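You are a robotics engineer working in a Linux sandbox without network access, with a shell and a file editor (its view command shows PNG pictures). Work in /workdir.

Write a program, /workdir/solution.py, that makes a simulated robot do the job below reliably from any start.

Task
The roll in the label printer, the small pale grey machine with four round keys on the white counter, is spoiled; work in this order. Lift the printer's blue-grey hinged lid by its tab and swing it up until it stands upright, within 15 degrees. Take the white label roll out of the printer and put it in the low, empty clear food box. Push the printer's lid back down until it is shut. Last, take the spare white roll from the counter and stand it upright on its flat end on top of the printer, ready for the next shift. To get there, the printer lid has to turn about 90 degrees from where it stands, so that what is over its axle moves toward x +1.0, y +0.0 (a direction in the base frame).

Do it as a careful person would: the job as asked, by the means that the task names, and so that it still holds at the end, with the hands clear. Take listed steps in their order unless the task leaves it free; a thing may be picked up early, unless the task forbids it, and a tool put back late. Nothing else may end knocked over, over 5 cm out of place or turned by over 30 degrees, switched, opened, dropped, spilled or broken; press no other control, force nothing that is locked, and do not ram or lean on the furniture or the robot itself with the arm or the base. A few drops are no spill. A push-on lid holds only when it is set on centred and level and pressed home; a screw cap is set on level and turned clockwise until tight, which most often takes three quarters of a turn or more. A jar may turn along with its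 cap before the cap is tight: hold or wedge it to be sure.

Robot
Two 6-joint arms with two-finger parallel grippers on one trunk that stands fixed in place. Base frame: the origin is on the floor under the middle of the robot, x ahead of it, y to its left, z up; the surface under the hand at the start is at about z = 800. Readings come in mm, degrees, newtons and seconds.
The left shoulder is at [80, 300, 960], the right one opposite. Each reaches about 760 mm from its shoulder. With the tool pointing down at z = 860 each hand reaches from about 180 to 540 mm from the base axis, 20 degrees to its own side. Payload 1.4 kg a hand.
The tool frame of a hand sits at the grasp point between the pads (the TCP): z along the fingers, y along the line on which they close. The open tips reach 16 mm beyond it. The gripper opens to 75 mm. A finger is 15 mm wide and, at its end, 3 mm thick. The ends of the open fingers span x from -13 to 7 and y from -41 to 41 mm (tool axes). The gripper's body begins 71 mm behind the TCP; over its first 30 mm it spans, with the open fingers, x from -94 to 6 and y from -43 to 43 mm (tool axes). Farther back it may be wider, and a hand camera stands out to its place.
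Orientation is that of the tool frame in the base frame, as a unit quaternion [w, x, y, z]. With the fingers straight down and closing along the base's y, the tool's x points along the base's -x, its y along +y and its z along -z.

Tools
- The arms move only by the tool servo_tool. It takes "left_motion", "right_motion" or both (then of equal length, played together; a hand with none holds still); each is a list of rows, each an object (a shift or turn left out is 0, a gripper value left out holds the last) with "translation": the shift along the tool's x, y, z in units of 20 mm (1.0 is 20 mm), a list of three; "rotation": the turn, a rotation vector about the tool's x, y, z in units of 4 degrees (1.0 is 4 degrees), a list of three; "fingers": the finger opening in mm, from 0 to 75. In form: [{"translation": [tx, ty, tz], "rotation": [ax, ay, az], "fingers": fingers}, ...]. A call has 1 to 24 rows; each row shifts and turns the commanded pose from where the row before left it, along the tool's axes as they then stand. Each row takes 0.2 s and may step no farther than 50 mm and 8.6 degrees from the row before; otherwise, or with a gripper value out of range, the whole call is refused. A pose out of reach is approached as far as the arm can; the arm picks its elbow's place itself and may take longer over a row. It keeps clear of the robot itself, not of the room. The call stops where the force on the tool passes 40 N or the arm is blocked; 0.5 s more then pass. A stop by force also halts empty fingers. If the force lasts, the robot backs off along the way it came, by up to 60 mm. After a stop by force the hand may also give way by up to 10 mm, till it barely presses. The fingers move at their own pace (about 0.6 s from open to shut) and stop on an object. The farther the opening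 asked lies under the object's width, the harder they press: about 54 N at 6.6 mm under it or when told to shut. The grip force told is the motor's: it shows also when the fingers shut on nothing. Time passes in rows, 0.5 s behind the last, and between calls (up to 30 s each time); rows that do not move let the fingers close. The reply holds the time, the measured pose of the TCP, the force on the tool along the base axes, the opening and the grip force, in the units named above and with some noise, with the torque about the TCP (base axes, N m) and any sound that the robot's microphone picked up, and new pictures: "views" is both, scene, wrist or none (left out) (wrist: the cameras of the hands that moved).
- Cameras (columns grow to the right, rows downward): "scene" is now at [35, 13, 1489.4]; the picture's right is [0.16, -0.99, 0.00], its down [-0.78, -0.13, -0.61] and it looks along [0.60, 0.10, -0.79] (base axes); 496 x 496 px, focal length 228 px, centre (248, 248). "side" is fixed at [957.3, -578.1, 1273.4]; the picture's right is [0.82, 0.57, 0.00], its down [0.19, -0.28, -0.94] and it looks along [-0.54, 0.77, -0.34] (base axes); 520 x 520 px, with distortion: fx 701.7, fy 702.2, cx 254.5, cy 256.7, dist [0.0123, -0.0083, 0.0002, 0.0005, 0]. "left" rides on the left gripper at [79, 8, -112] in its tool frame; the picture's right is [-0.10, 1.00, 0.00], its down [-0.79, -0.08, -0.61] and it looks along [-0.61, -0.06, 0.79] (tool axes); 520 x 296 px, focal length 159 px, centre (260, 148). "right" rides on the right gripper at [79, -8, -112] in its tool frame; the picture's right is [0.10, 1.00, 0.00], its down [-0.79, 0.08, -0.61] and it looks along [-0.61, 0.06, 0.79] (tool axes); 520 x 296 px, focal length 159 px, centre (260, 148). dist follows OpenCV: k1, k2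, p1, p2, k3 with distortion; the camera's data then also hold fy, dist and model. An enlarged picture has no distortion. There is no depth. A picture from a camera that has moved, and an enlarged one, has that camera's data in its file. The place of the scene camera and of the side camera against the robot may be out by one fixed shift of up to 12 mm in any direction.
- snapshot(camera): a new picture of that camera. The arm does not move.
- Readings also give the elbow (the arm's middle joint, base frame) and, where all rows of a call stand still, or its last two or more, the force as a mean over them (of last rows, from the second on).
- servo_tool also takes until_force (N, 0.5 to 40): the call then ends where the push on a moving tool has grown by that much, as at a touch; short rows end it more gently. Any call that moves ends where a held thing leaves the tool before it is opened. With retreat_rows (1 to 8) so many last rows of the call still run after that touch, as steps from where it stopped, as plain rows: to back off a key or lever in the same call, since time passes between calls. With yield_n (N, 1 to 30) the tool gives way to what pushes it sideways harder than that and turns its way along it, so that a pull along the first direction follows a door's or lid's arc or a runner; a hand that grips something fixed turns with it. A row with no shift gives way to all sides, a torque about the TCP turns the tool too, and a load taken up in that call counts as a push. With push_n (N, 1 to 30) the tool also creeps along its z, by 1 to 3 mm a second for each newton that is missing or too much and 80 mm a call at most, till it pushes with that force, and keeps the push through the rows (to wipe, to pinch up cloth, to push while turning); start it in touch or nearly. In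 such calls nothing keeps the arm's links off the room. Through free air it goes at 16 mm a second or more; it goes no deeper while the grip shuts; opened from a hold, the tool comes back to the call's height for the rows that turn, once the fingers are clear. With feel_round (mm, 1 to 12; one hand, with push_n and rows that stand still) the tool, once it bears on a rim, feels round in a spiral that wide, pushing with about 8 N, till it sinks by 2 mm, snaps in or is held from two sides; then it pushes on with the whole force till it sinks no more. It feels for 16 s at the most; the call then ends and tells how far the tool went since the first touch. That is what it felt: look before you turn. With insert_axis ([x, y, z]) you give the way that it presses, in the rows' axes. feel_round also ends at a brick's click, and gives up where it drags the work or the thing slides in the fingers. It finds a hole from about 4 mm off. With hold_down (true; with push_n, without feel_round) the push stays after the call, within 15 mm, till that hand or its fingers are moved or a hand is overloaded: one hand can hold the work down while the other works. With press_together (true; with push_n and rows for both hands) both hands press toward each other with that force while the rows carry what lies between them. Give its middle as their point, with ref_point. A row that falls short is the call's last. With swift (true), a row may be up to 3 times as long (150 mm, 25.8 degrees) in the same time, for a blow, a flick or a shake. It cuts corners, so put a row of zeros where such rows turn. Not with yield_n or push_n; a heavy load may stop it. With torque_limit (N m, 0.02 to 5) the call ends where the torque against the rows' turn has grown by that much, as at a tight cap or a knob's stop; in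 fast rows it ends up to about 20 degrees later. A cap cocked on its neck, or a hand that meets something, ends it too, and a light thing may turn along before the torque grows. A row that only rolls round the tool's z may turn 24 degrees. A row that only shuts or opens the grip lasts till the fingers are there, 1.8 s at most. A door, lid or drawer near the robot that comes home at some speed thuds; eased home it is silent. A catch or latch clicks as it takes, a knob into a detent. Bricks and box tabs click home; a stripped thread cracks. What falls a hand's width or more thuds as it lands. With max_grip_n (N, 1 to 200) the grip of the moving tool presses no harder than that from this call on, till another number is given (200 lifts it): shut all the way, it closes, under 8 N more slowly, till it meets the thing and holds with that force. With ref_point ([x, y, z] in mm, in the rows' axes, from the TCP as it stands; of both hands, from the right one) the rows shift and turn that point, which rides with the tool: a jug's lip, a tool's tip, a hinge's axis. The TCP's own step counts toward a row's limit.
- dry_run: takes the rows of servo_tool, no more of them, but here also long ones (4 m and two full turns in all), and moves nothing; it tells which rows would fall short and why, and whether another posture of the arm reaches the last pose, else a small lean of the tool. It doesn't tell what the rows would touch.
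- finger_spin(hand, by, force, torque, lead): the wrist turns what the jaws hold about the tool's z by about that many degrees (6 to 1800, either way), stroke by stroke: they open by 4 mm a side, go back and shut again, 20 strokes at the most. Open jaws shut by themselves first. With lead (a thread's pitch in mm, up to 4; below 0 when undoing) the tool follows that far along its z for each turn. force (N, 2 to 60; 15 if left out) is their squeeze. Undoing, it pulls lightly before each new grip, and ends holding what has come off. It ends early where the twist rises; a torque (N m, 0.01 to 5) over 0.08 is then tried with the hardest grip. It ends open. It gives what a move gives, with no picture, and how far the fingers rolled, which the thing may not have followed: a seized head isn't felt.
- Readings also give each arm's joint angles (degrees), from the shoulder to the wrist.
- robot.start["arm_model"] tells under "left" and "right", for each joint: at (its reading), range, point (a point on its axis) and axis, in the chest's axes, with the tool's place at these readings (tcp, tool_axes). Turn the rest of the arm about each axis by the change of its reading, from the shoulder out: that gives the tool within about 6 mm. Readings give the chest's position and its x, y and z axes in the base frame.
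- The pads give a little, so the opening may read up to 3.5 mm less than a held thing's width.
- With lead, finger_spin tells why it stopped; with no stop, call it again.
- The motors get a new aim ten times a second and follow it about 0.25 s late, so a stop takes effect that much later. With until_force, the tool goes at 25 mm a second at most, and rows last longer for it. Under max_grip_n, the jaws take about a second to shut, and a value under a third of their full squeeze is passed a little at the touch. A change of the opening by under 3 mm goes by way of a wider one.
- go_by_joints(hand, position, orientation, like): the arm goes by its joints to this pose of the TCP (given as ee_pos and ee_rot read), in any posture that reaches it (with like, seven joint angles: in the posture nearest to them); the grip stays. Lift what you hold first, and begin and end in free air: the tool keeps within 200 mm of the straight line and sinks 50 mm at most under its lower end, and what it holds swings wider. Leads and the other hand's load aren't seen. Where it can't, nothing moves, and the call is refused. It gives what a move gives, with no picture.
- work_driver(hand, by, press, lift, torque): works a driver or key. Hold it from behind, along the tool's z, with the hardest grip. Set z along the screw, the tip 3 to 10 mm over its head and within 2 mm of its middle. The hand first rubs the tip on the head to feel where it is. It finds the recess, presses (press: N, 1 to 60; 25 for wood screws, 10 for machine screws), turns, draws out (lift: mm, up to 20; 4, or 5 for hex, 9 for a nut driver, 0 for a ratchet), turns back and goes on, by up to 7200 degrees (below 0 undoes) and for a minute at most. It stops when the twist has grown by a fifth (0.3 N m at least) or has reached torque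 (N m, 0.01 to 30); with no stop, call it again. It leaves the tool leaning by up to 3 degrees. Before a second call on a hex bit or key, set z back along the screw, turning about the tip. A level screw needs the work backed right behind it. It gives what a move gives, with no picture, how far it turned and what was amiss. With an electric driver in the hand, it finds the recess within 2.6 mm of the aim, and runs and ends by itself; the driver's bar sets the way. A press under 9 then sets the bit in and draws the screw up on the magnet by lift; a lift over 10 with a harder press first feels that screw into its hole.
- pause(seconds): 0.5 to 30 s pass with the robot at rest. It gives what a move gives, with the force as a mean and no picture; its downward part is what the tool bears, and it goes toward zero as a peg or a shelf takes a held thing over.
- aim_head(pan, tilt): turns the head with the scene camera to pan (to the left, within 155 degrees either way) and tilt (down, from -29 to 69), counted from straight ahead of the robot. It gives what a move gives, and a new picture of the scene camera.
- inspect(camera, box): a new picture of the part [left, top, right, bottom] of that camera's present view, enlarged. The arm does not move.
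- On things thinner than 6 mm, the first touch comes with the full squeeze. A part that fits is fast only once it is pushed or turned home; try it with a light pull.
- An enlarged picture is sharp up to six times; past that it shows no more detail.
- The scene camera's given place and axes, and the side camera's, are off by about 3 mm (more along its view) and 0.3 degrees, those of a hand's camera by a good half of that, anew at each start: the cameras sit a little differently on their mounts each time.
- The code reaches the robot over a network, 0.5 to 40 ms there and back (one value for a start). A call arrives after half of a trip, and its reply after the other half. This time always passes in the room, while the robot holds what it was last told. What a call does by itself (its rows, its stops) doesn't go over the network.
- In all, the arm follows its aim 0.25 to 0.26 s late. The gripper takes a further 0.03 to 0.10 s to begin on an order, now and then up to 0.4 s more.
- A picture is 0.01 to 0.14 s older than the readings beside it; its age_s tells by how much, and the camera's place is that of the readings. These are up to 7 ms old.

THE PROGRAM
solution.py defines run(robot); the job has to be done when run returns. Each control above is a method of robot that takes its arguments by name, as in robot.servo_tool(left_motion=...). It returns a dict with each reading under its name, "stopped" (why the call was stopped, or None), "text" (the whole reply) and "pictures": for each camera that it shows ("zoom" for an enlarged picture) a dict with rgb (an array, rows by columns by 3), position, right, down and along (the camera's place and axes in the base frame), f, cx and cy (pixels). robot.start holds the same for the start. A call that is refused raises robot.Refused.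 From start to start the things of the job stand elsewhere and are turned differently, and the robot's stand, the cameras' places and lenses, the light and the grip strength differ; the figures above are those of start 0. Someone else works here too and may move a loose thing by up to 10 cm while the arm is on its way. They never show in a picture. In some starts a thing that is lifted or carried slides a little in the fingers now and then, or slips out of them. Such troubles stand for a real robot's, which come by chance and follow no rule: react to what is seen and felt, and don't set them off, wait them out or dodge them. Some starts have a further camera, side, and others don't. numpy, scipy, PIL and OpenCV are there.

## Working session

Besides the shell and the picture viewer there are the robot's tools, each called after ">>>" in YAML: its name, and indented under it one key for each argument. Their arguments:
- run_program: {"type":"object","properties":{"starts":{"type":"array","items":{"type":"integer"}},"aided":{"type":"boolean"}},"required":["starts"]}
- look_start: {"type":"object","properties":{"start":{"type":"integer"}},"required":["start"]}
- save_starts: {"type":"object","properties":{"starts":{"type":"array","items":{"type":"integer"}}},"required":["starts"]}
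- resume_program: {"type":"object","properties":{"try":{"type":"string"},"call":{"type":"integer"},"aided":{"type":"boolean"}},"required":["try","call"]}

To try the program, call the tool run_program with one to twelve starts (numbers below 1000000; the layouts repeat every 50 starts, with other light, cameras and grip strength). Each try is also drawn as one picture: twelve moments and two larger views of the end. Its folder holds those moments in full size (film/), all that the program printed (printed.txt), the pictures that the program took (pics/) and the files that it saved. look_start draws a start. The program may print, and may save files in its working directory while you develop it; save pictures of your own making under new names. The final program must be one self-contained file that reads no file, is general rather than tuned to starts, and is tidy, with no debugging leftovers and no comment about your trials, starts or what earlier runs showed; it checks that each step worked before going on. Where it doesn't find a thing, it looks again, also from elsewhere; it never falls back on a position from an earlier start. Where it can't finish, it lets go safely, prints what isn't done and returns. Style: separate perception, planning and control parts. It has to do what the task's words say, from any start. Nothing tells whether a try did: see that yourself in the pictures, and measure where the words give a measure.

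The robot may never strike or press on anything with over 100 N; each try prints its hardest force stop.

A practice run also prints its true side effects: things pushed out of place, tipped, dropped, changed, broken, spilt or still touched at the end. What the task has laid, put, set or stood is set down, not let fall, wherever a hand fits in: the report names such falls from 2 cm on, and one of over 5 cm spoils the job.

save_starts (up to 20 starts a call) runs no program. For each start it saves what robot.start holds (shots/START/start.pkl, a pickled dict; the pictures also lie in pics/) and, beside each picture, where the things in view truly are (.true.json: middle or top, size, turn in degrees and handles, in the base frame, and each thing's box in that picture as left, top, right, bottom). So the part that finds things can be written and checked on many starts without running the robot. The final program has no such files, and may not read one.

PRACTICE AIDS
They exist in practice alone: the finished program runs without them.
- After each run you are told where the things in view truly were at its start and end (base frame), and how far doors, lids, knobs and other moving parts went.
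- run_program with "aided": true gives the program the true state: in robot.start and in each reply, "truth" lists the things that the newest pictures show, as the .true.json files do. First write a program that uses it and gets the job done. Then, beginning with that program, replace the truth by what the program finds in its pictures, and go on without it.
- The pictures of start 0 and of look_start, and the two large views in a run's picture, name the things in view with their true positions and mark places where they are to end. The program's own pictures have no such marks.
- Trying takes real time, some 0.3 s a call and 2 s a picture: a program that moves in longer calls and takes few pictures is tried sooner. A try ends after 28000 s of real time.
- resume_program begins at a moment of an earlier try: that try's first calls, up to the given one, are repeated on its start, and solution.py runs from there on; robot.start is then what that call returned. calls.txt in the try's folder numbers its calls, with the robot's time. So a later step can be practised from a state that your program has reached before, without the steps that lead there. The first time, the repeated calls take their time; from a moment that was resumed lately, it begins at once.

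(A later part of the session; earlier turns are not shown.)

```bash
cd /workdir; cat src/20_see.py src/21_shapes.py
```

```text
# ======================================================================================
# Perception
# ======================================================================================

class View:
    """A picture with its camera placed in the world. What the hand hides reads as NaN."""

    def __init__(self, picture, correction=None):
        self.rgb = np.asarray(picture["rgb"]).astype(np.float32)
        axes = np.stack([picture["right"], picture["down"], picture["along"]], 1)
        self.camera = Pose(np.array(picture["position"], float), Rotation.from_matrix(axes).as_matrix())
        if correction is not None:
            self.camera = correction * self.camera
        self.focal, self.centre = picture["f"], vec(picture["cx"], picture["cy"]) - 0.5
        self.grey = self.rgb.mean(2)
        self.hidden = np.zeros(self.grey.shape, np.uint8)

    def project(self, points):
        d = (points - self.camera.p) @ self.camera.R
        return self.centre + self.focal * d[..., :2] / np.maximum(d[..., 2:], 1.0)

    def on_level(self, pixels, height):
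        """Where the rays through pixels meet a level plane."""
        flat = (pixels - self.centre) / self.focal
        rays = np.concatenate([flat, np.ones_like(flat[..., :1])], -1) @ self.camera.R.T
        return self.camera.p + rays * ((height - self.camera.p[2]) / rays[..., 2:])

    def pixels_per_mm(self, point):
        return self.focal / np.linalg.norm(point - self.camera.p)

    def box_around(self, points):
        """The part of the picture, of the picture's own shape, that shows these points."""
        size = vec(*self.grey.shape[::-1])
        pixels = np.clip(self.project(points), 0, size)
        extent = size * np.clip((np.ptp(pixels, axis=0) / size).max(), 1 / 6, 1)
        corner = np.clip((pixels.min(0) + pixels.max(0) - extent) / 2, 0, size - extent)
        return [int(round(v)) for v in (*corner, *(corner + extent))]

    def hide(self, points):
        """Mask the convex solid spanned by these points."""
        ahead = points[(points - self.camera.p) @ self.camera.R[:, 2] > 10]
        if len(ahead) > 2:
            hull = cv2.convexHull(np.clip(self.project(ahead), -5000, 5000).astype(np.int32))
            cv2.fillConvexPoly(self.hidden, hull, 1)

    def smooth(self, blur, image=None):
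        image = self.grey if image is None else image
        shown = (self.hidden == 0).astype(np.float32)
        weight = cv2.GaussianBlur(shown, (0, 0), blur)
        out = cv2.GaussianBlur(image * shown, (0, 0), blur) / (weight + 1e-6)
        return np.where(shown > 0, out, np.nan).astype(np.float32)

    @staticmethod
    def sample(image, pixels):
        flat = pixels.reshape(-1, 2).astype(np.float32)
        padded = np.concatenate([flat, np.zeros((-len(flat) % 2048, 2), np.float32)]).reshape(-1, 2048, 2)
        values = cv2.remap(image, padded, None, cv2.INTER_LINEAR, borderValue=(np.nan,) * 3)
        return values.reshape((-1,) + image.shape[2:])[:len(flat)].reshape(pixels.shape[:-1] + image.shape[2:])


# ---- Edge models: rows of (point, tangent, direction toward the brighter side) ----

def line_edges(start, end, bright, gap=4.0):
    start, end = vec(*start), vec(*end)
    count = max(3, int(np.linalg.norm(end - start) / gap))
    points = start + np.linspace(0.05, 0.95, count)[:, None] * (end - start)
    return np.stack(np.broadcast_arrays(points, unit(end - start), vec(*bright)), 1)


def dark_rectangle_edges(x0, x1, y0, y1):
    return np.concatenate([line_edges((x0, y0, 0), (x0, y1, 0), -X), line_edges((x1, y0, 0), (x1, y1, 0), X),
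                           line_edges((x0, y0, 0), (x1, y0, 0), -Y), line_edges((x0, y1, 0), (x1, y1, 0), Y)])


def circle_edges(centre, radius, outward, count):
    out = apply(about(Z, np.arange(count) * 360 / count), X)
    return np.stack([centre + radius * out, np.cross(Z, out), outward * out], 1)


PANEL_EDGES = np.concatenate(
    [dark_rectangle_edges(PANEL[0], PANEL[1], -PANEL[2], PANEL[2]), dark_rectangle_edges(*DISPLAY),
     dark_rectangle_edges(DISPLAY[0], DISPLAY[1], -DISPLAY[3], -DISPLAY[2])]
    + [circle_edges(vec(KEY_X, y, KEY_TOP), radius, outward, 10)
       for y in KEY_YS for radius, outward in zip(KEY_RING, (1, -1))])

Fit = namedtuple("Fit", "pose support covariance")


def nudged(pose, change):
    """Poses shifted and turned in their own axes by six numbers each."""
    return pose * Pose(change[..., :3], turn(change[..., 3:]))


def edge_frames(view, edges, pose):
    """Pixels of edge points, the unit normals toward their bright side, and pixels per mm along these."""
    points = pose.carry(edges[:, 0])
    pixels = view.project(points)
    normal = unit(view.project(points + edges[:, 1] @ pose.R.T) - pixels)[:, ::-1] * vec(1, -1)
    scale = ((view.project(points + edges[:, 2] @ pose.R.T) - pixels) * normal).sum(1)
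    return pixels, normal * np.sign(scale)[:, None], np.abs(scale)


def find_edges(view, image, pixels, normal, reach):
    """The steepest rise of brightness within reach of each pixel: its place and its strength."""
    steps = np.linspace(-1, 1, 25)
    offsets, rows = steps * reach[:, None], np.arange(len(pixels))
    n, t = normal[:, None], normal[:, None, ::-1] * vec(-1, 1)
    at = pixels[:, None] + offsets[..., None] * n
    rise = np.mean([view.sample(image, at + 0.7 * n + k * t) - view.sample(image, at - 0.7 * n + k * t)
                    for k in (-1.5, 0, 1.5)], 0)
    shown, rise = np.isfinite(rise).all(1), np.nan_to_num(rise)
    best = np.argmax(rise * (1 - 0.4 * steps ** 2), 1)
    near = np.abs(offsets - offsets[rows, best][:, None]) < np.maximum(1.5, reach / 6)[:, None]
    weight = np.maximum(rise - 0.6 * rise[rows, best][:, None], 0) * near
    place = (weight * offsets).sum(1) / (weight.sum(1) + 1e-9)
    strength = np.where((best > 0) & (best < len(steps) - 1), rise[rows, best], 0)
    return pixels + place[:, None] * normal, np.where(shown, strength, np.nan)


def fit_edges(view, image, edges, pose, spread, reaches, faintest):
    """Refine a pose on the picture's edges. Support is the share of the visible edges that agree."""
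    change, prior = np.zeros(6), np.diag(np.asarray(spread, float) ** -2)
    for reach in reaches:
        pixels, normal, scale = edge_frames(view, edges, nudged(pose, change))
        found, strength = find_edges(view, image, pixels, normal, np.maximum(reach * scale, 1.5))
        usable = np.nan_to_num(strength) > faintest

        def misfit(c):
            return ((view.project(nudged(pose, c).carry(edges[:, 0])) - found) * normal).sum(-1)

        for _ in range(4):
            off = misfit(change)
            slope = (misfit(change + 0.01 * np.eye(6)) - off).T / 0.01
            weight = 4 * usable / (1 + (off / np.maximum(0.25 * reach * scale, 0.3)) ** 2) ** 2
            information = slope.T @ (weight[:, None] * slope) + prior
            change = change - np.linalg.solve(information, slope.T @ (weight * off) + prior @ change)
    agree = usable & (np.abs(misfit(change)) < np.maximum(0.6 * scale, 0.7))
    support = agree.sum() / max(np.isfinite(strength).sum(), 0.55 * len(edges))
    return Fit(nudged(pose, change), support, 4 * np.linalg.inv(information))


def correlation(values, pattern):
    """Correlation of each row of values with the pattern; rows that are mostly hidden score low."""
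    shown = np.isfinite(values)
    count = shown.sum(-1, keepdims=True) + 1e-9
    values = np.nan_to_num(values)
    a = (values - values.sum(-1, keepdims=True) / count) * shown
    b = (pattern - (pattern * shown).sum(-1, keepdims=True) / count) * shown
    score = (a * b).sum(-1) / np.sqrt((a * a).sum(-1) * (b * b).sum(-1) + 1e-6)
    return score * np.clip(count[..., 0] / (0.55 * len(pattern)), 0, 1)


# ---- The printer ----

def panel_pattern(blur, gap):
    """Points on the printer's top and how bright they look through a blur."""
    x, y = np.meshgrid(np.arange(FRONT - 20, BAY_START + 20), np.arange(-HALF_WIDTH - 20, HALF_WIDTH + 21))
    tone = np.full(x.shape, 0.85)
    plate = (x > PANEL[0]) & (x < PANEL[1]) & (abs(y) < PANEL[2])
    tone[plate] = 0.38
    tone[plate & (x > KEY_X - 27) & (x < KEY_X - 14) & (abs(y) < 70)] = 0.52
    tone[(x > DISPLAY[0]) & (x < DISPLAY[1]) & (abs(y) > DISPLAY[2]) & (abs(y) < DISPLAY[3])] = 0.02
    tone[(x > BAY_START + 1) & (abs(y) < HALF_WIDTH)] = 0.45
    for key_y in KEY_YS:
        tone[np.hypot(x - KEY_X, y - key_y) < 11] = 0.3
    keep = ((x % gap == 0) & (y % gap == 0) & (x >= FRONT - blur) & (x <= BAY_START)
            & (abs(y) <= HALF_WIDTH + blur))
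    return np.stack([x[keep], y[keep], 0 * x[keep]], 1), cv2.GaussianBlur(tone, (0, 0), blur)[keep]


def panel_scores(view, poses, blur, gap):
    points, tone = panel_pattern(blur, gap)
    image = view.smooth(0.7 * blur * view.pixels_per_mm(poses.p.mean(0)))
    batches = np.array_split(np.arange(len(poses.p)), len(poses.p) // 4000 + 1)
    return np.concatenate([correlation(view.sample(image, view.project(poses.pick(b).carry(points))), tone)
                           for b in batches])


def fit_panel(view, guess, spread):
    """The printer's pose near a guess: a shrinking random search on brightness, then the edges."""
    image = view.smooth(0.6, 255 * (view.grey / 255) ** 1.2)
    random, spread, fits = np.random.default_rng(0), np.asarray(spread, float), []
    for attempt in range(4):
        mean, shape = np.zeros(6), np.diag(spread)
        for blur in (6, 6, 6, 5, 4):
            changes = mean + random.normal(size=(1200, 6)) @ shape.T
            scores = panel_scores(view, nudged(guess, changes), blur, 5) - 0.003 * ((changes / spread) ** 2).sum(1)
            best = changes[np.argsort(-scores)[:30]]
            mean, shape = best.mean(0), np.linalg.cholesky(1.5 * np.cov(best.T) + np.diag(spread / 100) ** 2)
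        reaches = (8, 6, 4, 3, 3, 2, 1.2, 1.2)[attempt % 3:]
        fits.append(fit_edges(view, image, PANEL_EDGES, nudged(guess, mean), 3 * spread, reaches, 4))
        if fits[-1].support > 0.8:
            break
    return max(fits, key=lambda fit: fit.support)


def search_panel(view, region):
    """The likeliest pose of the printer in a region (x from, x to, y from, y to) of the counter."""
    x, y, heading = np.meshgrid(np.arange(*region[:2], 8), np.arange(*region[2:], 8), np.arange(-180, 180, 10))
    poses = standing(x.ravel(), y.ravel(), PANEL_HEIGHT, heading.ravel())
    poses = poses.pick(np.argsort(-panel_scores(view, poses, 6, 14))[:400])
    return poses.pick(np.argmax(panel_scores(view, poses, 4, 5)))


def hand_solids(opening):
    """Corner points of the fingers and of the gripper's body, in the tool's frame."""
    solids = [block_corners((-96, -45, -100), (7, 45, -64))]
    for sign in (1, -1):
        for part in (FINGER_OUTLINE[:4] + FINGER_OUTLINE[-1:], FINGER_OUTLINE[3:]):
            solids.append(np.array([(x + 2.5 * np.sign(x), sign * (opening / 2 + y), z + 2)
                                    for x, z, thick in part for y in (-2.5, thick + 4)]))
    return solids




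# ---- Pale things on a pale counter: matching outlines to the directions of edges ----

# Points and tangents of a thing's edges, how much each counts, and points on its plain faces.
Outline = namedtuple("Outline", "points tangents weights faces")
Match = namedtuple("Match", "pose score")


class Matcher:
    """Scores outlines against one view."""

    def __init__(self, view, scale):
        self.view, self.scale, self.fields = view, scale, {}
        gy, gx = np.gradient(view.smooth(max(1.0, 0.9 * scale), 100 * np.log(view.grey + 25)))
        power = gx ** 2 + gy ** 2
        floor = max(5 * np.nanpercentile(power, 30), (0.35 / scale) ** 2)
        self.directions = np.nan_to_num(np.dstack([gx ** 2 - gy ** 2, 2 * gx * gy]) / (power + floor)[..., None])
        self.directions *= np.nan_to_num(power / (power + 12 * floor) + 0.5)[..., None] / 1.2
        self.unseen = np.where(np.isfinite(power), 0, np.nan).astype(np.float32)
        colour = np.log(cv2.GaussianBlur(view.rgb, (0, 0), 1.5 * scale) + 8)
        pale = (view.grey > np.percentile(view.grey, 60)) & (np.ptp(colour, axis=2) < 0.45)
        colour -= np.median(colour[pale] if pale.any() else colour.reshape(-1, 3), 0)
        self.teal = np.clip((colour[..., 1:].mean(2) - colour[..., 0]) / 0.13, 0, 1) + self.unseen
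        self.tinted = np.clip(np.ptp(colour, axis=2) / 0.12 - 0.6, 0, 1) + self.unseen
        self.shade = -colour.mean(2) + self.unseen
        self.unlike_paper = np.maximum(self.tinted, np.clip((self.shade - 0.6) / 0.3, 0, 1))

    def field(self, blur):
        if blur not in self.fields:
            spread = cv2.GaussianBlur(self.directions, (0, 0), blur * self.scale)
            self.fields[blur] = (spread * math.hypot(1, blur / 2.5) + self.unseen[..., None]).astype(np.float32)
        return self.fields[blur]

    def edge_score(self, outline, blur):
        pixels = self.view.project(outline.points)
        u, v = np.moveaxis(unit(self.view.project(outline.points + outline.tangents) - pixels), -1, 0)
        field = self.view.sample(self.field(blur), pixels)
        agreement = field[..., 0] * (v * v - u * u) - field[..., 1] * 2 * u * v
        seen = np.isfinite(agreement) * outline.weights
        return (np.nan_to_num(agreement) * seen).sum(-1) / np.maximum(seen.sum(-1), 0.75 * outline.weights.sum(-1))

    def mean_at(self, image, points, unseen=0.0):
        return np.nan_to_num(self.view.sample(image, self.view.project(points)), nan=unseen).mean(-1)

    def score(self, shape, poses, blur):
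        scores = []
        for part in np.array_split(np.arange(len(poses.p)), len(poses.p) // 3000 + 1):
            outline = shape(poses.pick(part), self.view.camera.p)
            scores.append(self.edge_score(outline, blur) - 0.5 * self.mean_at(self.unlike_paper, outline.faces))
        return np.concatenate(scores)

    def refine(self, shape, guess, spread):
        """The best pose near a guess; the spread is of shifts and turns along the world's axes."""
        random, spread = np.random.default_rng(0), np.asarray(spread, float) + 1e-3
        mean, extent = np.zeros(6), np.diag(spread)
        for blur in (3, 2, 1.2, 0.7, 0.7, 0.7):
            changes = mean + random.normal(size=(300, 6)) @ extent.T
            poses = Pose(guess.p + changes[:, :3], turn(changes[:, 3:]) @ guess.R)
            order = np.argsort(0.004 * ((changes / spread) ** 2).sum(1) - self.score(shape, poses, blur))
            best = changes[order[:20]]
            mean, extent = best.mean(0), np.linalg.cholesky(1.5 * np.cov(best.T) + np.diag(spread / 50) ** 2)
        pose = Pose(guess.p + mean[:3], turn(mean[3:]) @ guess.R)
        return Match(pose, self.score(shape, stack([pose]), 0.7)[0])

    def find(self, shape, poses, spread, count=5):
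        """The best separate matches among candidate poses, refined."""
        poses = poses.pick(np.isfinite(self.view.sample(self.unseen, self.view.project(poses.p))))
        scores, matches = self.score(shape, poses, 3) if len(poses.p) else np.zeros(0), []
        while len(matches) < count and np.isfinite(scores).any():
            best = poses.pick(np.argmax(scores))
            scores[np.linalg.norm(poses.p - best.p, axis=1) < 18] = -np.inf
            matches.append(self.refine(shape, best, spread))
        return sorted(matches, key=lambda match: -match.score)


def roll_outline(rolls, eye):
    """The rims, the sides and the core of rolls as seen from a point."""
    axis = rolls.R[..., 2] * np.sign(((eye - rolls.p) * rolls.R[..., 2]).sum(-1, keepdims=True))
    frames = Pose(rolls.p, facing(axis, eye - rolls.p))
    out, _, up = frames.local(eye).T[..., None]
    half, end = np.arccos(np.clip(ROLL_RADIUS / out, -1, 0.9)), ROLL_LENGTH / 2
    end_seen = np.clip((up - end) / np.hypot(out, up) / 0.25, 0, 1)
    shares, ring = np.linspace(-0.92, 0.92, 12), np.linspace(0, 2 * math.pi, 8, endpoint=False) + 0 * half

    def arc(angles, radius, height, weight):
        cos, sin = np.cos(angles), np.sin(angles)
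        return points_of(radius * cos, radius * sin, height), points_of(-sin, cos, 0), weight + 0 * cos

    parts = [arc(half * shares, ROLL_RADIUS, end, 1), arc(half * shares, ROLL_RADIUS, -end, 1),
             arc(math.pi + (math.pi - half) * shares, ROLL_RADIUS, end, end_seen),
             arc(ring, CORE_RADIUS, end, 1.5 * end_seen)]
    for sign in (1, -1):
        side = arc(sign * half + np.zeros(8), ROLL_RADIUS, np.linspace(-25, 25, 8), 1.5 * out / np.hypot(out, up))
        parts.append((side[0], Z + 0 * side[0], side[2]))
    points, tangents, weights = (np.concatenate(part, 1) for part in zip(*parts))
    faces = [arc(half * shares[2:10:2], ROLL_RADIUS, z, 1)[0] for z in (-18, 0, 18)] + [arc(ring, 19, end, 1)[0]]
    return Outline(frames.carry(points), tangents @ np.swapaxes(frames.R, 1, 2), weights,
                   frames.carry(np.concatenate(faces, 1)))


def rounded_rectangle(size, corner):
    """Points along a level outline, and the outward normals there."""
    x, y = size[:2] - corner
    quarter = ([(x, t * y, 0) for t in (0.25, 0.75)] + [(x, y, a) for a in (15, 45, 75)]
               + [(t * x, y, 90) for t in (0.1, 0.3, 0.5, 0.7, 0.9)])
    centres, normals = np.array(quarter) * vec(1, 1, 0), apply(about(Z, np.array(quarter)[:, 2]), X)
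    mirrors = np.array([(1, 1, 1), (-1, 1, 1), (1, -1, 1), (-1, -1, 1)])[:, None]
    return ((centres + corner * normals + size[2] * Z) * mirrors).reshape(-1, 3), (normals * mirrors).reshape(-1, 3)


BOX_EDGES = [np.concatenate(part) for part in zip(rounded_rectangle(BOX_RIM - vec(0.7, 0.7, 2), BOX_CORNER + 2),
                                                  rounded_rectangle(BOX_FOOT, BOX_CORNER - 2))]
BOX_FACES = np.array([(x, y, z) for x in (-55, -20, 20, 55) for y in (-24, 24) for z in (2, 45)], float)


def box_outline(boxes, eye):
    """The rim, and the side of the foot that faces the eye."""
    points, normals = boxes.carry(BOX_EDGES[0]), BOX_EDGES[1] @ np.swapaxes(boxes.R, 1, 2)
    faces_eye = np.clip((unit(eye - points) * normals).sum(-1) / 0.15, 0, 1)
    weights = np.where(BOX_EDGES[0][:, 2] > 30, 1.0, faces_eye)
    return Outline(points, np.cross(Z, normals), weights, boxes.carry(BOX_FACES))


def grid_over(centre, reach, gap, headings=(0.0,)):
    """Columns of x, y and heading that cover a square."""
    steps = np.arange(-reach, reach + 1, gap)
    return [a.ravel() for a in np.meshgrid(centre[0] + steps, centre[1] + steps, headings)]


def find_box(view, centre, reach):
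    x, y, heading = grid_over(centre, reach, 8, np.arange(0, 180, 7.5))
    matcher = Matcher(view, view.pixels_per_mm(centre))
    return matcher.find(box_outline, standing(x, y, COUNTER, heading), (5, 5, 2, 0, 0, 5))


def find_rolls(view, centre, reach, level, lying):
    matcher = Matcher(view, view.pixels_per_mm(centre))
    x, y, heading = grid_over(centre, reach, 6, np.arange(0, 180, 15.0) if lying else (0.0,))
    rolls = resting_rolls(x, y, level, heading if lying else None)
    return matcher.find(roll_outline, rolls, (4, 4, 2, 0, 0, 8 * lying))


def fit_roll(view, guess, spread):
    return Matcher(view, view.pixels_per_mm(guess.p)).refine(roll_outline, guess, spread)


def fit_held_roll(view, tool, guess):
    """A roll's frame in the tool. It can slide and pivot between the pads."""
    from_tool = copy.copy(view)
    from_tool.camera = tool.inverse() * view.camera
    return fit_roll(from_tool, guess, (5, 1, 5, 1, 6, 1))


LID_EDGES = np.concatenate(
    [line_edges((-LID_LENGTH, -HALF_WIDTH, 0), (-LID_LENGTH, HALF_WIDTH, 0), -X, 6)]
    + [line_edges((-LID_LENGTH, sign * HALF_WIDTH, 0), (-20, sign * HALF_WIDTH, 0), sign * Y, 6) for sign in (1, -1)])
LID_FACE = np.array([(x, y, 0) for x in np.arange(-102, -10, 15) for y in np.arange(-75, 76, 25)], float)


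def lid_angle(view, printer):
    """The lid's angle that best explains the edges and the blue-grey colour, and its score."""
    angles = np.arange(-2, 108, 0.5)
    lids = lid_frame(printer, angles) * Pose((LID_UNDER + LID_TOP) / 2 * Z, np.eye(3))
    matcher = Matcher(view, view.pixels_per_mm(printer.at(HINGE)))
    outline = Outline(lids.carry(LID_EDGES[:, 0]), LID_EDGES[:, 1] @ np.swapaxes(lids.R, 1, 2),
                      np.ones(len(LID_EDGES)), lids.carry(LID_FACE))
    beyond = lids.carry(LID_EDGES[:, 0] + 9 * LID_EDGES[:, 2])
    scores = (matcher.edge_score(outline, 1.2) + matcher.mean_at(matcher.teal, outline.faces, 0.5)
              - 0.5 * matcher.mean_at(matcher.teal, beyond))
    return angles[np.argmax(scores)], scores.max()


class Chart:
    """Where the counter is bare, as the scene camera sees it."""

    CELL, ORIGIN = 4.0, vec(200, -640)

    def __init__(self, view, known):
        """Known things are lists of corner points; they are not clutter, but leave no room either."""
        self.x, self.y = np.meshgrid(self.ORIGIN[0] + self.CELL * np.arange(170), self.ORIGIN[1] + self.CELL * np.arange(320))
        pixels = view.project(points_of(self.x, self.y, COUNTER))
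        bare = view.sample(Matcher(view, 0.4).unlike_paper, pixels) < 0.6
        for corners in known:
            view.hide(corners)
        covered = view.sample(view.hidden.astype(np.float32), pixels) > 0
        cabinet = ((~bare & ~covered)[abs(self.y[:, 0]) < 350].mean(0) > 0.75) & (self.x[0] < 600)
        counter = self.x > self.x[0][cabinet].max(initial=self.ORIGIN[0]) + 8
        self.clear = self.CELL * cv2.distanceTransform(np.uint8(bare | covered | ~counter), cv2.DIST_L2, 5)
        self.room = self.CELL * cv2.distanceTransform(np.uint8(bare & counter & ~covered), cv2.DIST_L2, 5)

    def to_clutter(self, x, y):
        row, column = ((v - origin) / self.CELL + 0.5 for v, origin in zip((y, x), self.ORIGIN[::-1]))
        rows, columns = self.clear.shape
        return self.clear[np.clip(row, 0, rows - 1).astype(int), np.clip(column, 0, columns - 1).astype(int)]
```

```bash
cd /workdir; cat src/30_plan.py src/31_rolls.py
```

```text
# ======================================================================================
# Planning
# ======================================================================================

# ---- What is in the way ----

class Solid(namedtuple("Solid", "frame low high comfort rounding drum", defaults=(0.0, False))):
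    """A block, or a drum about z, and the distance that the hand likes to keep from it."""

    def distance(self, points):
        """Signed distances of points, given as rows of x, y and z."""
        back = np.swapaxes(self.frame.R, -1, -2).astype(np.float32)
        x, y, z = np.moveaxis(back @ (points - self.frame.p[..., None].astype(np.float32)), -2, 0)
        local = (np.sqrt(x * x + y * y), 0.0, z) if self.drum else (x, y, z)
        a, b, c = (np.maximum(float(lo) - v, v - float(hi)) for v, lo, hi in zip(local, self.low, self.high))
        outside = np.sqrt(np.maximum(a, 0) ** 2 + np.maximum(b, 0) ** 2 + np.maximum(c, 0) ** 2)
        return outside + np.minimum(np.maximum(np.maximum(a, b), c), 0) - self.rounding


class Clutter(namedtuple("Clutter", "chart comfort")):
    """Unknown things on the counter. They may be flat, so they deter the hand but never bar it."""

    def distance(self, points):
        x, y, z = np.moveaxis(points, -2, 0)
        return np.maximum(np.maximum(self.chart.to_clutter(x, y), z - COUNTER - CLUTTER_HEIGHT), 0) + 0.45 * self.comfort


ROOM = [Solid(WORLD, (-1000, -2000, 0), (2000, 2000, COUNTER), 10),
        Solid(WORLD, (-200, -420, 0), (150, 420, 950), 30),         # the robot's shoulders
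        Solid(WORLD, (-200, -80, 0), (120, 80, 1700), 30)]          # and its neck


def printer_solids(printer):
    """The keys, the front block with its outlet, and the bay's walls and shelves, which the fingertips may graze."""
    back, side, foot = HINGE[0], HALF_WIDTH, COUNTER - PANEL_HEIGHT - 30
    blocks = [((KEY_X - 11, -68, -20), (KEY_X + 11, 68, KEY_TOP), 12),
              ((FRONT, -side, foot), (BAY_FRONT, side, 0), 6),
              ((OUTLET_FRONT, -45, foot), (FRONT, 45, -25), 8),
              ((BAY_BACK, -side, foot), (back, side, 0), 6),
              ((BAY_START, BAY_SIDE, foot), (back, side, 0), 6),
              ((BAY_START, -side, foot), (back, -BAY_SIDE, 0), 6),
              ((BAY_START, SHELF_EDGE, foot), (back, side, SHELF_TOP - 2), 3),
              ((BAY_START, -side, foot), (back, -SHELF_EDGE, SHELF_TOP - 2), 3),
              ((BAY_START, -side, foot), (back, side, BAY_FLOOR), 3)]
    return [Solid(printer, *block) for block in blocks]


def lid_solids(printer, angle, comfort=10):
    """The lid's plate and its tab."""
    lid = lid_frame(printer, angle)
    return [Solid(lid, (-LID_LENGTH, -HALF_WIDTH, LID_UNDER), (0, HALF_WIDTH, LID_TOP), comfort),
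            Solid(lid, (TAB_X - TAB_HALF_THICK, -TAB_HALF_WIDTH, 0),
                  (TAB_X + TAB_HALF_THICK, TAB_HALF_WIDTH, TAB_TOP), comfort)]


def box_solids(box, comfort=7):
    """The four leaning walls."""
    walls = []
    for heading in (0, 90, 180, 270):
        across, along = (0, 1) if heading % 180 == 0 else (1, 0)
        lean = math.degrees(math.atan2(BOX_MOUTH[across] - BOX_FOOT[across], BOX_MOUTH[2]))
        frame = box * standing(0, 0, 0, heading) * Pose(BOX_FOOT[across] * X, about(Y, lean))
        walls.append(Solid(frame, (0, -BOX_RIM[along], -20), (5, BOX_RIM[along], BOX_RIM[2] + 1), comfort))
    return walls


def roll_solid(roll, comfort=10):
    return Solid(roll, (-99, -99, -ROLL_LENGTH / 2), (ROLL_RADIUS, 99, ROLL_LENGTH / 2), comfort, drum=True)


def arm_solids(model, tool):
    """The other arm, with its tool at a pose."""
    joints = skeleton(model.side, model.joints(tool)[0])[0] + model.errors[6:9]
    solids = [Solid(tool, (-96, -55, -90), (7, 55, -50), 25), Solid(tool, (-60, -42, -50), (7, 42, -10), 25),
              Solid(tool, (-44, 0, -190), (-44, 0, -90), 25, 32), Solid(tool, (0, 0, -128), (87, 0, -128), 25, 20)]
    for start, end in zip(joints[1:], joints[2:]):
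        link = Pose(start, Rotation.align_vectors(end - start, Z)[0].as_matrix())
        solids.append(Solid(link, (0, 0, 0), (0, 0, np.linalg.norm(end - start)), 30, 50))
    return solids


# ---- The shape of the hand and of what it holds ----

def finger_points():
    """Points on the finger at the +y side when shut: the edges of both faces, and the inner face."""
    corners = np.array(FINGER_OUTLINE[-2:] + FINGER_OUTLINE[:-4], float)
    points = [(x, 0, z) for z in range(-50, 10, 10) for x in range(-4, z - 10, -14)]
    for gap, share in ((6, 0), (11, 1)):
        for a, b in zip(corners, corners[1:]):
            steps = np.linspace(0, 1, math.ceil(np.linalg.norm(b - a) / gap), endpoint=False)
            points += [(x, share * thick, z) for x, z, thick in a + steps[:, None] * (b - a)]
    return np.array(points)


FINGER_POINTS = finger_points()
HAND_BALLS = np.array(
    [(x, y, -78, 16) for x in (-84, -58, -32, -6) for y in (-32, -11, 11, 32)]
    + [(-44, 0, z, 32) for z in (-105, -135, -165)] + [(x, 0, -131, 10) for x in (5, 30, 55)]
    + [(87, y, -123, 17) for y in (-8, 8)], float)
ROLL_POINTS = np.array([(ROLL_RADIUS * math.cos(a), ROLL_RADIUS * math.sin(a), z * ROLL_LENGTH / 2)
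                        for a in np.radians(np.arange(0, 360, 22.5)) for z in (-1, 0, 1)])

# A stretch of motion: tool poses (samples by steps), the fingers' opening, what to keep clear of,
# and the frame of a held roll in the tool.
Leg = namedtuple("Leg", "poses opening solids held", defaults=(None,))
Plan = namedtuple("Plan", "side values legs strain cost")


def lack(room, comfort):
    """0 where there is comfortable room, 1 where there is none, and more beyond that."""
    return np.maximum(0, 1 - room / comfort)


def reach_strain(model, leg):
    return lack(model.freedom(leg.poses), 8)


def contact_strain(model, leg):
    poses = leg.poses
    if not leg.solids:
        return np.zeros(poses.p.shape[:-1])
    fingers = FINGER_POINTS + np.reshape(leg.opening, (-1, 1, 1, 1)) / 2 * Y
    elbow, wrist, hand = np.moveaxis(skeleton(model.side, model.joints(poses)[0])[0][..., 1:, :], -2, 0)
    links = np.stack([hand, wrist, 0.75 * wrist + 0.25 * elbow, 0.5 * (wrist + elbow)], -2) + model.errors[6:9]
    parts = [(poses.carry(fingers), 0), (poses.carry(fingers * vec(1, -1, 1)), 0),
             (poses.carry(HAND_BALLS[:, :3]), HAND_BALLS[:, 3]), (links, vec(55, 45, 40, 40))]
    if leg.held is not None:
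        parts.append(((poses * leg.held).carry(ROLL_POINTS), 0))
    points = np.swapaxes(np.concatenate([p for p, _ in parts], -2), -1, -2).astype(np.float32, order="C")
    radii = np.concatenate([np.broadcast_to(r, p.shape[-2]) for p, r in parts]).astype(np.float32)
    return np.max([lack((solid.distance(points) - radii).min(-1), solid.comfort) for solid in leg.solids], 0)


def search(model, propose, bounds, guess=None):
    """The values within bounds for which the proposed motion strains least.

    propose(*values) takes columns of samples and returns legs, further strains and a penalty.
    A plan can be carried out if its strain is under 1.
    """
    random, (low, high) = np.random.default_rng(0), np.array(bounds, float).T
    everything = (reach_strain, contact_strain)

    def rate(samples, checks):
        legs, strains, penalty = propose(*samples.T[..., None])
        strains = list(strains) + [check(model, leg) for leg in legs for check in checks]
        worst = np.array([s.max(-1) for s in strains])
        cost = (worst ** 2 + 5 * np.maximum(worst - 0.85, 0)).sum(0) + 0.5 * sum((s ** 2).mean(-1) for s in strains)
        return cost + penalty[:, 0], worst.max(0), legs

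    def fittest(samples, count, checks):
        costs = np.concatenate([rate(part, checks)[0] for part in np.array_split(samples, len(samples) // 300 + 1)])
        return samples[np.argsort(costs)[:count]]

    best = np.array([low if guess is None else guess], float)
    if guess is None or rate(best, everything)[0][0] > 0.1:
        reachable = fittest(random.uniform(low, high, (1000 * len(low), len(low))), 70 * len(low), (reach_strain,))
        best = fittest(np.concatenate([best, reachable]), 40, everything)
        for keep in np.geomspace(30, 5, len(low) + 2).astype(int):
            first, second, third = best[random.integers(len(best), size=(3, 150))]
            noise = random.normal(size=first.shape) * (high - low) * 0.15 ** random.uniform(1, 2.6, (150, 1))
            children = np.clip(first + random.uniform(0, 0.7, (150, 1)) * (second - third) + noise, low, high)
            best = fittest(np.concatenate([best, children]), keep, everything)
    cost, strain, legs = rate(best[:1], everything)
    return Plan(model.side, best[0], [unstack(leg.poses.pick(0)) for leg in legs], strain[0], cost[0])


def cheapest(plans):
    return min(plans, key=lambda plan: plan.cost)


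def holding(point, axes, in_tool=np.zeros(3)):
    """Tool poses with these axes that bring a point of the tool to a place."""
    place = point - apply(axes, in_tool)
    return Pose(place, np.broadcast_to(axes, place.shape + (3,)))


def drawn_back(pose, shift, shares=(1.0, 0.6, 0.3, 0.12, 0.0)):
    """A straight line that ends at the pose."""
    return holding(pose.p + shift * np.array(shares)[:, None], pose.R)


# ---- Getting about ----

def parking_pose(side):
    """Beside the counter's working area, out of the scene camera's way."""
    return Pose(vec(240, 450 * SIDES[side], 1010), tool_axes(40.0 * SIDES[side], 10.0))


def plan_transit(model, start, goal, opening, around, held=None):
    """A path by the joints, bowed as much as it takes. The second leg has the poses in between."""
    first, last = model.joints(stack([start, goal]))[0]
    shares = np.linspace(0, 1, 6 + int(max(abs(last - first).max() / 7, start.gap(goal)[0] / 30)))[1:-1]
    wary = [solid._replace(comfort=max(solid.comfort, 22)) for solid in around]

    def propose(bulge, *detour):
        hump = np.sin(math.pi * shares) ** bulge
        path = model.pose(first + (last - first) * shares[:, None] + hump[..., None] * np.stack(detour, -1))
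        sagged = path.shifted(-min(25, start.gap(goal)[0] / 8) * hump[..., None] * Z)
        return [Leg(sagged, opening, wary, held), Leg(path, opening, [])], [], sum((d / 110) ** 2 for d in detour)

    return search(model, propose, [(0.5, 1.5), (-20, 20), (-40, 15)] + [(-35, 35)] * 4, guess=(1, 0, 0, 0, 0, 0, 0))


def plan_look(model, target, axes, around):
    """A pose with nearly these axes from which the hand camera looks down on a target."""
    wary = [solid._replace(comfort=45) for solid in around]

    def propose(x, y, z, *twist):
        pose = holding(target, turn(np.stack(twist, -1)) @ axes, points_of(x, y, z))
        steepness = unit(pose.at(HAND_CAMERA) - target)[..., 2]
        penalty = ((x - 10) / 70) ** 2 + (y / 60) ** 2 + ((z - 115) / 120) ** 2 + sum((t / 90) ** 2 for t in twist)
        return [Leg(pose, OPEN, wary)], [lack(steepness - 0.3, 0.4)], penalty

    return search(model, propose, [(-20, 45), (-50, 50), (70, 220)] + [(-50, 50)] * 3)


# ---- The lid ----

TAB_PINCH, TAB_IN_TOOL = vec(TAB_X - 1, 0, 15), vec(2, 0, 7.5)
PRESS_GAP = 5.0


def plan_lift(model, printer, around):
    """Pinch the tab by its ends and let it pivot between the pads. Legs: approach, swing."""
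    shares = np.linspace(0, 1, 9)

    def propose(first_tilt, middle_tilt, last_tilt, angle):
        angles = angle * shares
        tilts = (1 - shares) ** 2 * first_tilt + 2 * shares * (1 - shares) * middle_tilt + shares ** 2 * last_tilt
        swing = holding(lid_frame(printer, angles).at(TAB_PINCH), printer.R @ tool_axes(0.0, tilts), TAB_IN_TOOL)
        first = swing.pick((slice(None), [0]))
        approach = drawn_back(first, -45 * first.R[..., 2], (1.0, 0.5, 0.2))
        fixed = around + printer_solids(printer)
        legs = [Leg(approach, OPEN, fixed + lid_solids(printer, 0.0, 5)),
                Leg(swing, 2 * TAB_HALF_WIDTH, fixed + lid_solids(printer, angles, 1.5)[:1])]
        return legs, [], (UPRIGHT - angle) / 40 + ((first_tilt - 30) / 80) ** 2 + ((last_tilt - first_tilt) / 120) ** 2

    return search(model, propose, [(5, 58), (5, 70), (5, 80), (30, UPRIGHT)])


def droop(in_lid, opening):
    """How many degrees the lid sinks until it lies on the lower finger."""
    finger = FINGER_POINTS + opening[..., None, None] / 2 * Y
    x, y, z = np.moveaxis(in_lid.carry(np.concatenate([finger, finger * vec(1, -1, 1)], -2)), -1, 0)
    under = (z < 0) & (x > -LID_LENGTH) & (abs(y) < HALF_WIDTH)
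    return np.where(under, np.degrees(np.arctan2(LID_UNDER - z, -x)), 30).min(-1)


def plan_cage(model, printer, start, goal, around, at_start=()):
    """Take the lid's edge loosely between the fingers and swing it toward an angle.
    Legs: approach, swing, and the retreat in reverse. The first value is the fingers' opening."""
    shares, toward = np.linspace(0, 1, 7), -SIDES[model.side]

    def propose(opening, angle, radius, across, offset, *axes):
        angles = start + (angle - start) * shares
        lid = lid_frame(printer, angles)
        R = tool_axes(*(a + (b - a) * shares for a, b in zip(axes[:3], axes[3:])))
        swing = holding(lid.at(points_of(-radius, across, offset)), R)
        in_lid = lid.inverse() * swing
        tips = [in_lid.at(points_of(0, sign * opening / 2, 11)) for sign in (1, -1)]
        inset = np.minimum(*(np.minimum(HALF_WIDTH - abs(t[..., 1]), LID_LENGTH + t[..., 0]) for t in tips))
        straddle = np.minimum(np.maximum(tips[0][..., 2], tips[1][..., 2]), -np.minimum(tips[0][..., 2], tips[1][..., 2]))
        outward = -apply(lid.R, unit(in_lid.R[..., 2] * vec(1, 1, 0)))
        ways = [drawn_back(swing.pick((slice(None), [k])), 55 * outward[:, [k]], (1.0, 0.6, 0.3, 0.0)) for k in (0, -1)]
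        fixed = around + printer_solids(printer)
        legs = [Leg(ways[0], opening, fixed + lid_solids(printer, start, 9) + list(at_start)),
                Leg(swing, opening, fixed + lid_solids(printer, angles, 5)),
                Leg(ways[1], opening, fixed + lid_solids(printer, angle, 5))]
        miss = angle - droop(in_lid.pick((slice(None), [-1])), opening) - goal
        penalty = abs(miss) / (10 if goal > start else 30) + (opening / 90) ** 2 + (1 - radius / LID_LENGTH) ** 2
        return legs, [lack(inset - 4, 9), lack(straddle, 4)], penalty

    axes = [sorted((-25 * toward, 100 * toward)), (5, 100), (-115, 115)]
    return search(model, propose, [(24, 50), (goal, min(goal + 40, 104)), (55, 104), (-80, 80), (-12, 10)] + 2 * axes)


def plan_press(model, printer, around):
    """The shut fingertips come down on the lid beside its tab. The leg ends just above it."""
    def propose(x, y, heading, tilt):
        point = lid_frame(printer, 0.0).at(points_of(x, y, LID_TOP + PRESS_GAP))
        pose = holding(point, tool_axes(heading, tilt), vec(6.5, 0, 14))
        solids = around + printer_solids(printer) + lid_solids(printer, 0.0, 12)[1:]
        penalty = ((x + 96) / 40) ** 2 + ((abs(y) - 52) / 50) ** 2 + ((tilt - 25) / 90) ** 2
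        return [Leg(drawn_back(pose, 50 * Z), 0.0, solids)], [], penalty

    return search(model, propose, [(-100, -70), (-72, 72), (-90, 90), (10, 62)])


# ---- The rolls ----

# The roll's frame in the tool, its width there, the opening to approach with, and how poor the hold is.
Hold = namedtuple("Hold", "roll width opening poorness")
# A place for a roll: a frame on the surface, how far off it the roll may be, whether it is to stand,
# and from how high it is lowered.
Spot = namedtuple("Spot", "frame slack upright height")


def end_grip(depth, forward, skew, twist):
    """A roll held by its flat ends."""
    roll = Pose(points_of(forward, 0, depth), about(X, skew) @ about(Z, twist) @ facing(Y, Z))
    poorness = (depth / 38) ** 4 + (forward / 25) ** 2 + (skew / 18) ** 2 + (twist / 18) ** 2
    return Hold(roll, ROLL_LENGTH, OPEN, poorness)


def side_grip(lean, along):
    """A roll held across its diameter, with its axis leaning away from the fingers."""
    axis = about(Y, lean)[..., 2]
    roll = Pose(vec(-3, 0, 0) + along[..., None] * axis, facing(axis, Z))
    return Hold(roll, 2 * ROLL_RADIUS, OPEN, ((along - 8 * axis[..., 2]) / 30) ** 2 + ((lean - 38) / 110) ** 2)


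GRIP_BOUNDS = {end_grip: [(2, 29), (-8, 8), (-12, 12), (-12, 12)], side_grip: [(10, 170), (-16, 16)]}
WAY_BOUNDS = [(-1, 1), (-120, 120), (0, 1.5)]


def way_to(side, roll, hold, length, flip, spin, slant):
    """A straight way down to the pose in which the tool has this hold of the roll."""
    outward = unit((roll.p - arm_foot(side)) * vec(1, 1, 0))
    axis = roll.R[..., 2] * np.where(flip > 0, 1, -1)[..., None]
    tool = Pose(roll.p, facing(axis, outward - Z) @ about(Z, spin)) * hold.roll.inverse()
    return drawn_back(tool, length * unit(Z - slant[..., None] * tool.R[..., 2]))


def oddness(flip, spin, slant):
    return (spin / 200) ** 2 + (slant / 3) ** 2


def pick_leg(side, roll, hold, around, *way):
    return Leg(way_to(side, roll, hold, 80, *way), hold.opening, around + [roll_solid(roll, 7)])


def place_bounds(spot):
    return [(-spot.slack[0], spot.slack[0]), (-spot.slack[1], spot.slack[1]), (-90, 90)] + WAY_BOUNDS


def place_legs(side, spot, hold, around, x, y, heading, *way):
    """The way down with the roll, the same way up with open fingers, and a penalty."""
    roll = spot.frame * resting_rolls(x, y, 0, None if spot.upright else heading)
    down = way_to(side, roll, hold, spot.height, *way)
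    legs = [Leg(down.shifted(10 * Z), hold.width, around, hold.roll), Leg(down, hold.width + 14, around)]
    return legs, 0.3 * ((x / spot.slack[0]) ** 2 + (y / spot.slack[1]) ** 2) + oddness(*way)


def plan_pick(model, roll, grip, around, spot=None):
    """A hold of the roll with which it can also be set down at the spot. Returns the plan and the hold."""
    count = len(GRIP_BOUNDS[grip])

    def propose(*values):
        hold, way = grip(*values[:count]), values[count:count + 3]
        legs, penalty = place_legs(model.side, spot, hold, around, *values[count + 3:]) if spot else ([], 0)
        return [pick_leg(model.side, roll, hold, around, *way)] + legs, [], hold.poorness + oddness(*way) + penalty

    plan = search(model, propose, GRIP_BOUNDS[grip] + WAY_BOUNDS + (place_bounds(spot) if spot else []))
    return plan, grip(*plan.values[:count])


def plan_place(model, spot, hold, around):
    """The last leg is the way down."""
    def propose(*values):
        legs, penalty = place_legs(model.side, spot, hold, around, *values)
        return legs, [], penalty

    return search(model, propose, place_bounds(spot))


def spot_in_box(box, upright):
    return Spot(box.shifted(BOX_FLOOR * Z), (40, 10), upright, 110)


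def spot_on_lid(printer):
    behind_tab = TAB_X + TAB_HALF_THICK + ROLL_RADIUS + 14
    return Spot(lid_frame(printer, 0.0) * standing(behind_tab, 0, LID_TOP), (8, 40), True, 65)


def spot_on_counter(chart, sides, upright):
    """A bare place on the counter that is near to all of these arms."""
    far = np.max([np.hypot(chart.x - arm_foot(side)[0], chart.y - arm_foot(side)[1]) for side in sides], 0)
    best = np.argmin(np.maximum(far, 430) + 8 * np.maximum(65 - chart.room, 0) - 0.3 * chart.room)
    return Spot(standing(chart.x.flat[best], chart.y.flat[best], COUNTER), (8, 8), upright, 65)


# ---- Sliding the printer, where its bay is out of reach ----

FOOTPRINT = np.array([(x, y, -45) for x in np.linspace(OUTLET_FRONT + 15, HINGE[0], 8)
                      for y in np.linspace(-HALF_WIDTH, HALF_WIDTH, 6)])


def slid(printer, distance, heading, turned):
    middle = printer.at(PRINTER_MIDDLE) + distance[..., None] * about(Z, heading)[..., 0]
    return holding(middle, printer.R @ about(Z, turned), PRINTER_MIDDLE)


def plan_slide(model, printer, neighbours):
    """The least slide of the printer that lets this arm take the roll. The first values are for slid."""
    def propose(distance, heading, turned, *values):
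        moved, hold = slid(printer, distance, heading, turned), end_grip(*values[:4])
        around = ROOM + printer_solids(moved) + lid_solids(moved, UPRIGHT)
        footprint = np.swapaxes(moved.carry(FOOTPRINT), -1, -2)
        crowding = [lack(solid.distance(footprint).min(-1), 20) for solid in neighbours]
        leg = pick_leg(model.side, moved * CRADLE, hold, around, *values[4:])
        return [leg], crowding, hold.poorness + (distance / 90) ** 2 + (turned / 25) ** 2

    return search(model, propose, [(0, 70), (100, 260), (-15, 15)] + GRIP_BOUNDS[end_grip] + WAY_BOUNDS)


def plan_drag(model, printer, goal, around):
    """Pinch the tab of the shut lid and take the printer along. Legs: approach, drag."""
    stations = stack([printer.toward(goal, share) for share in np.linspace(0, 1, 4)])

    def propose(tilt):
        drag = holding(stations.at(HINGE + TAB_PINCH), stations.R @ tool_axes(0.0, tilt), TAB_IN_TOOL)
        first = drag.pick((slice(None), [0]))
        approach = drawn_back(first, -45 * first.R[..., 2], (1.0, 0.5, 0.2))
        legs = [Leg(approach, OPEN, around + printer_solids(printer) + lid_solids(printer, 0.0, 5)),
                Leg(drag, 2 * TAB_HALF_WIDTH, around + printer_solids(stations))]
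        return legs, [], ((tilt - 30) / 80) ** 2

    return search(model, propose, [(5, 58)])
```

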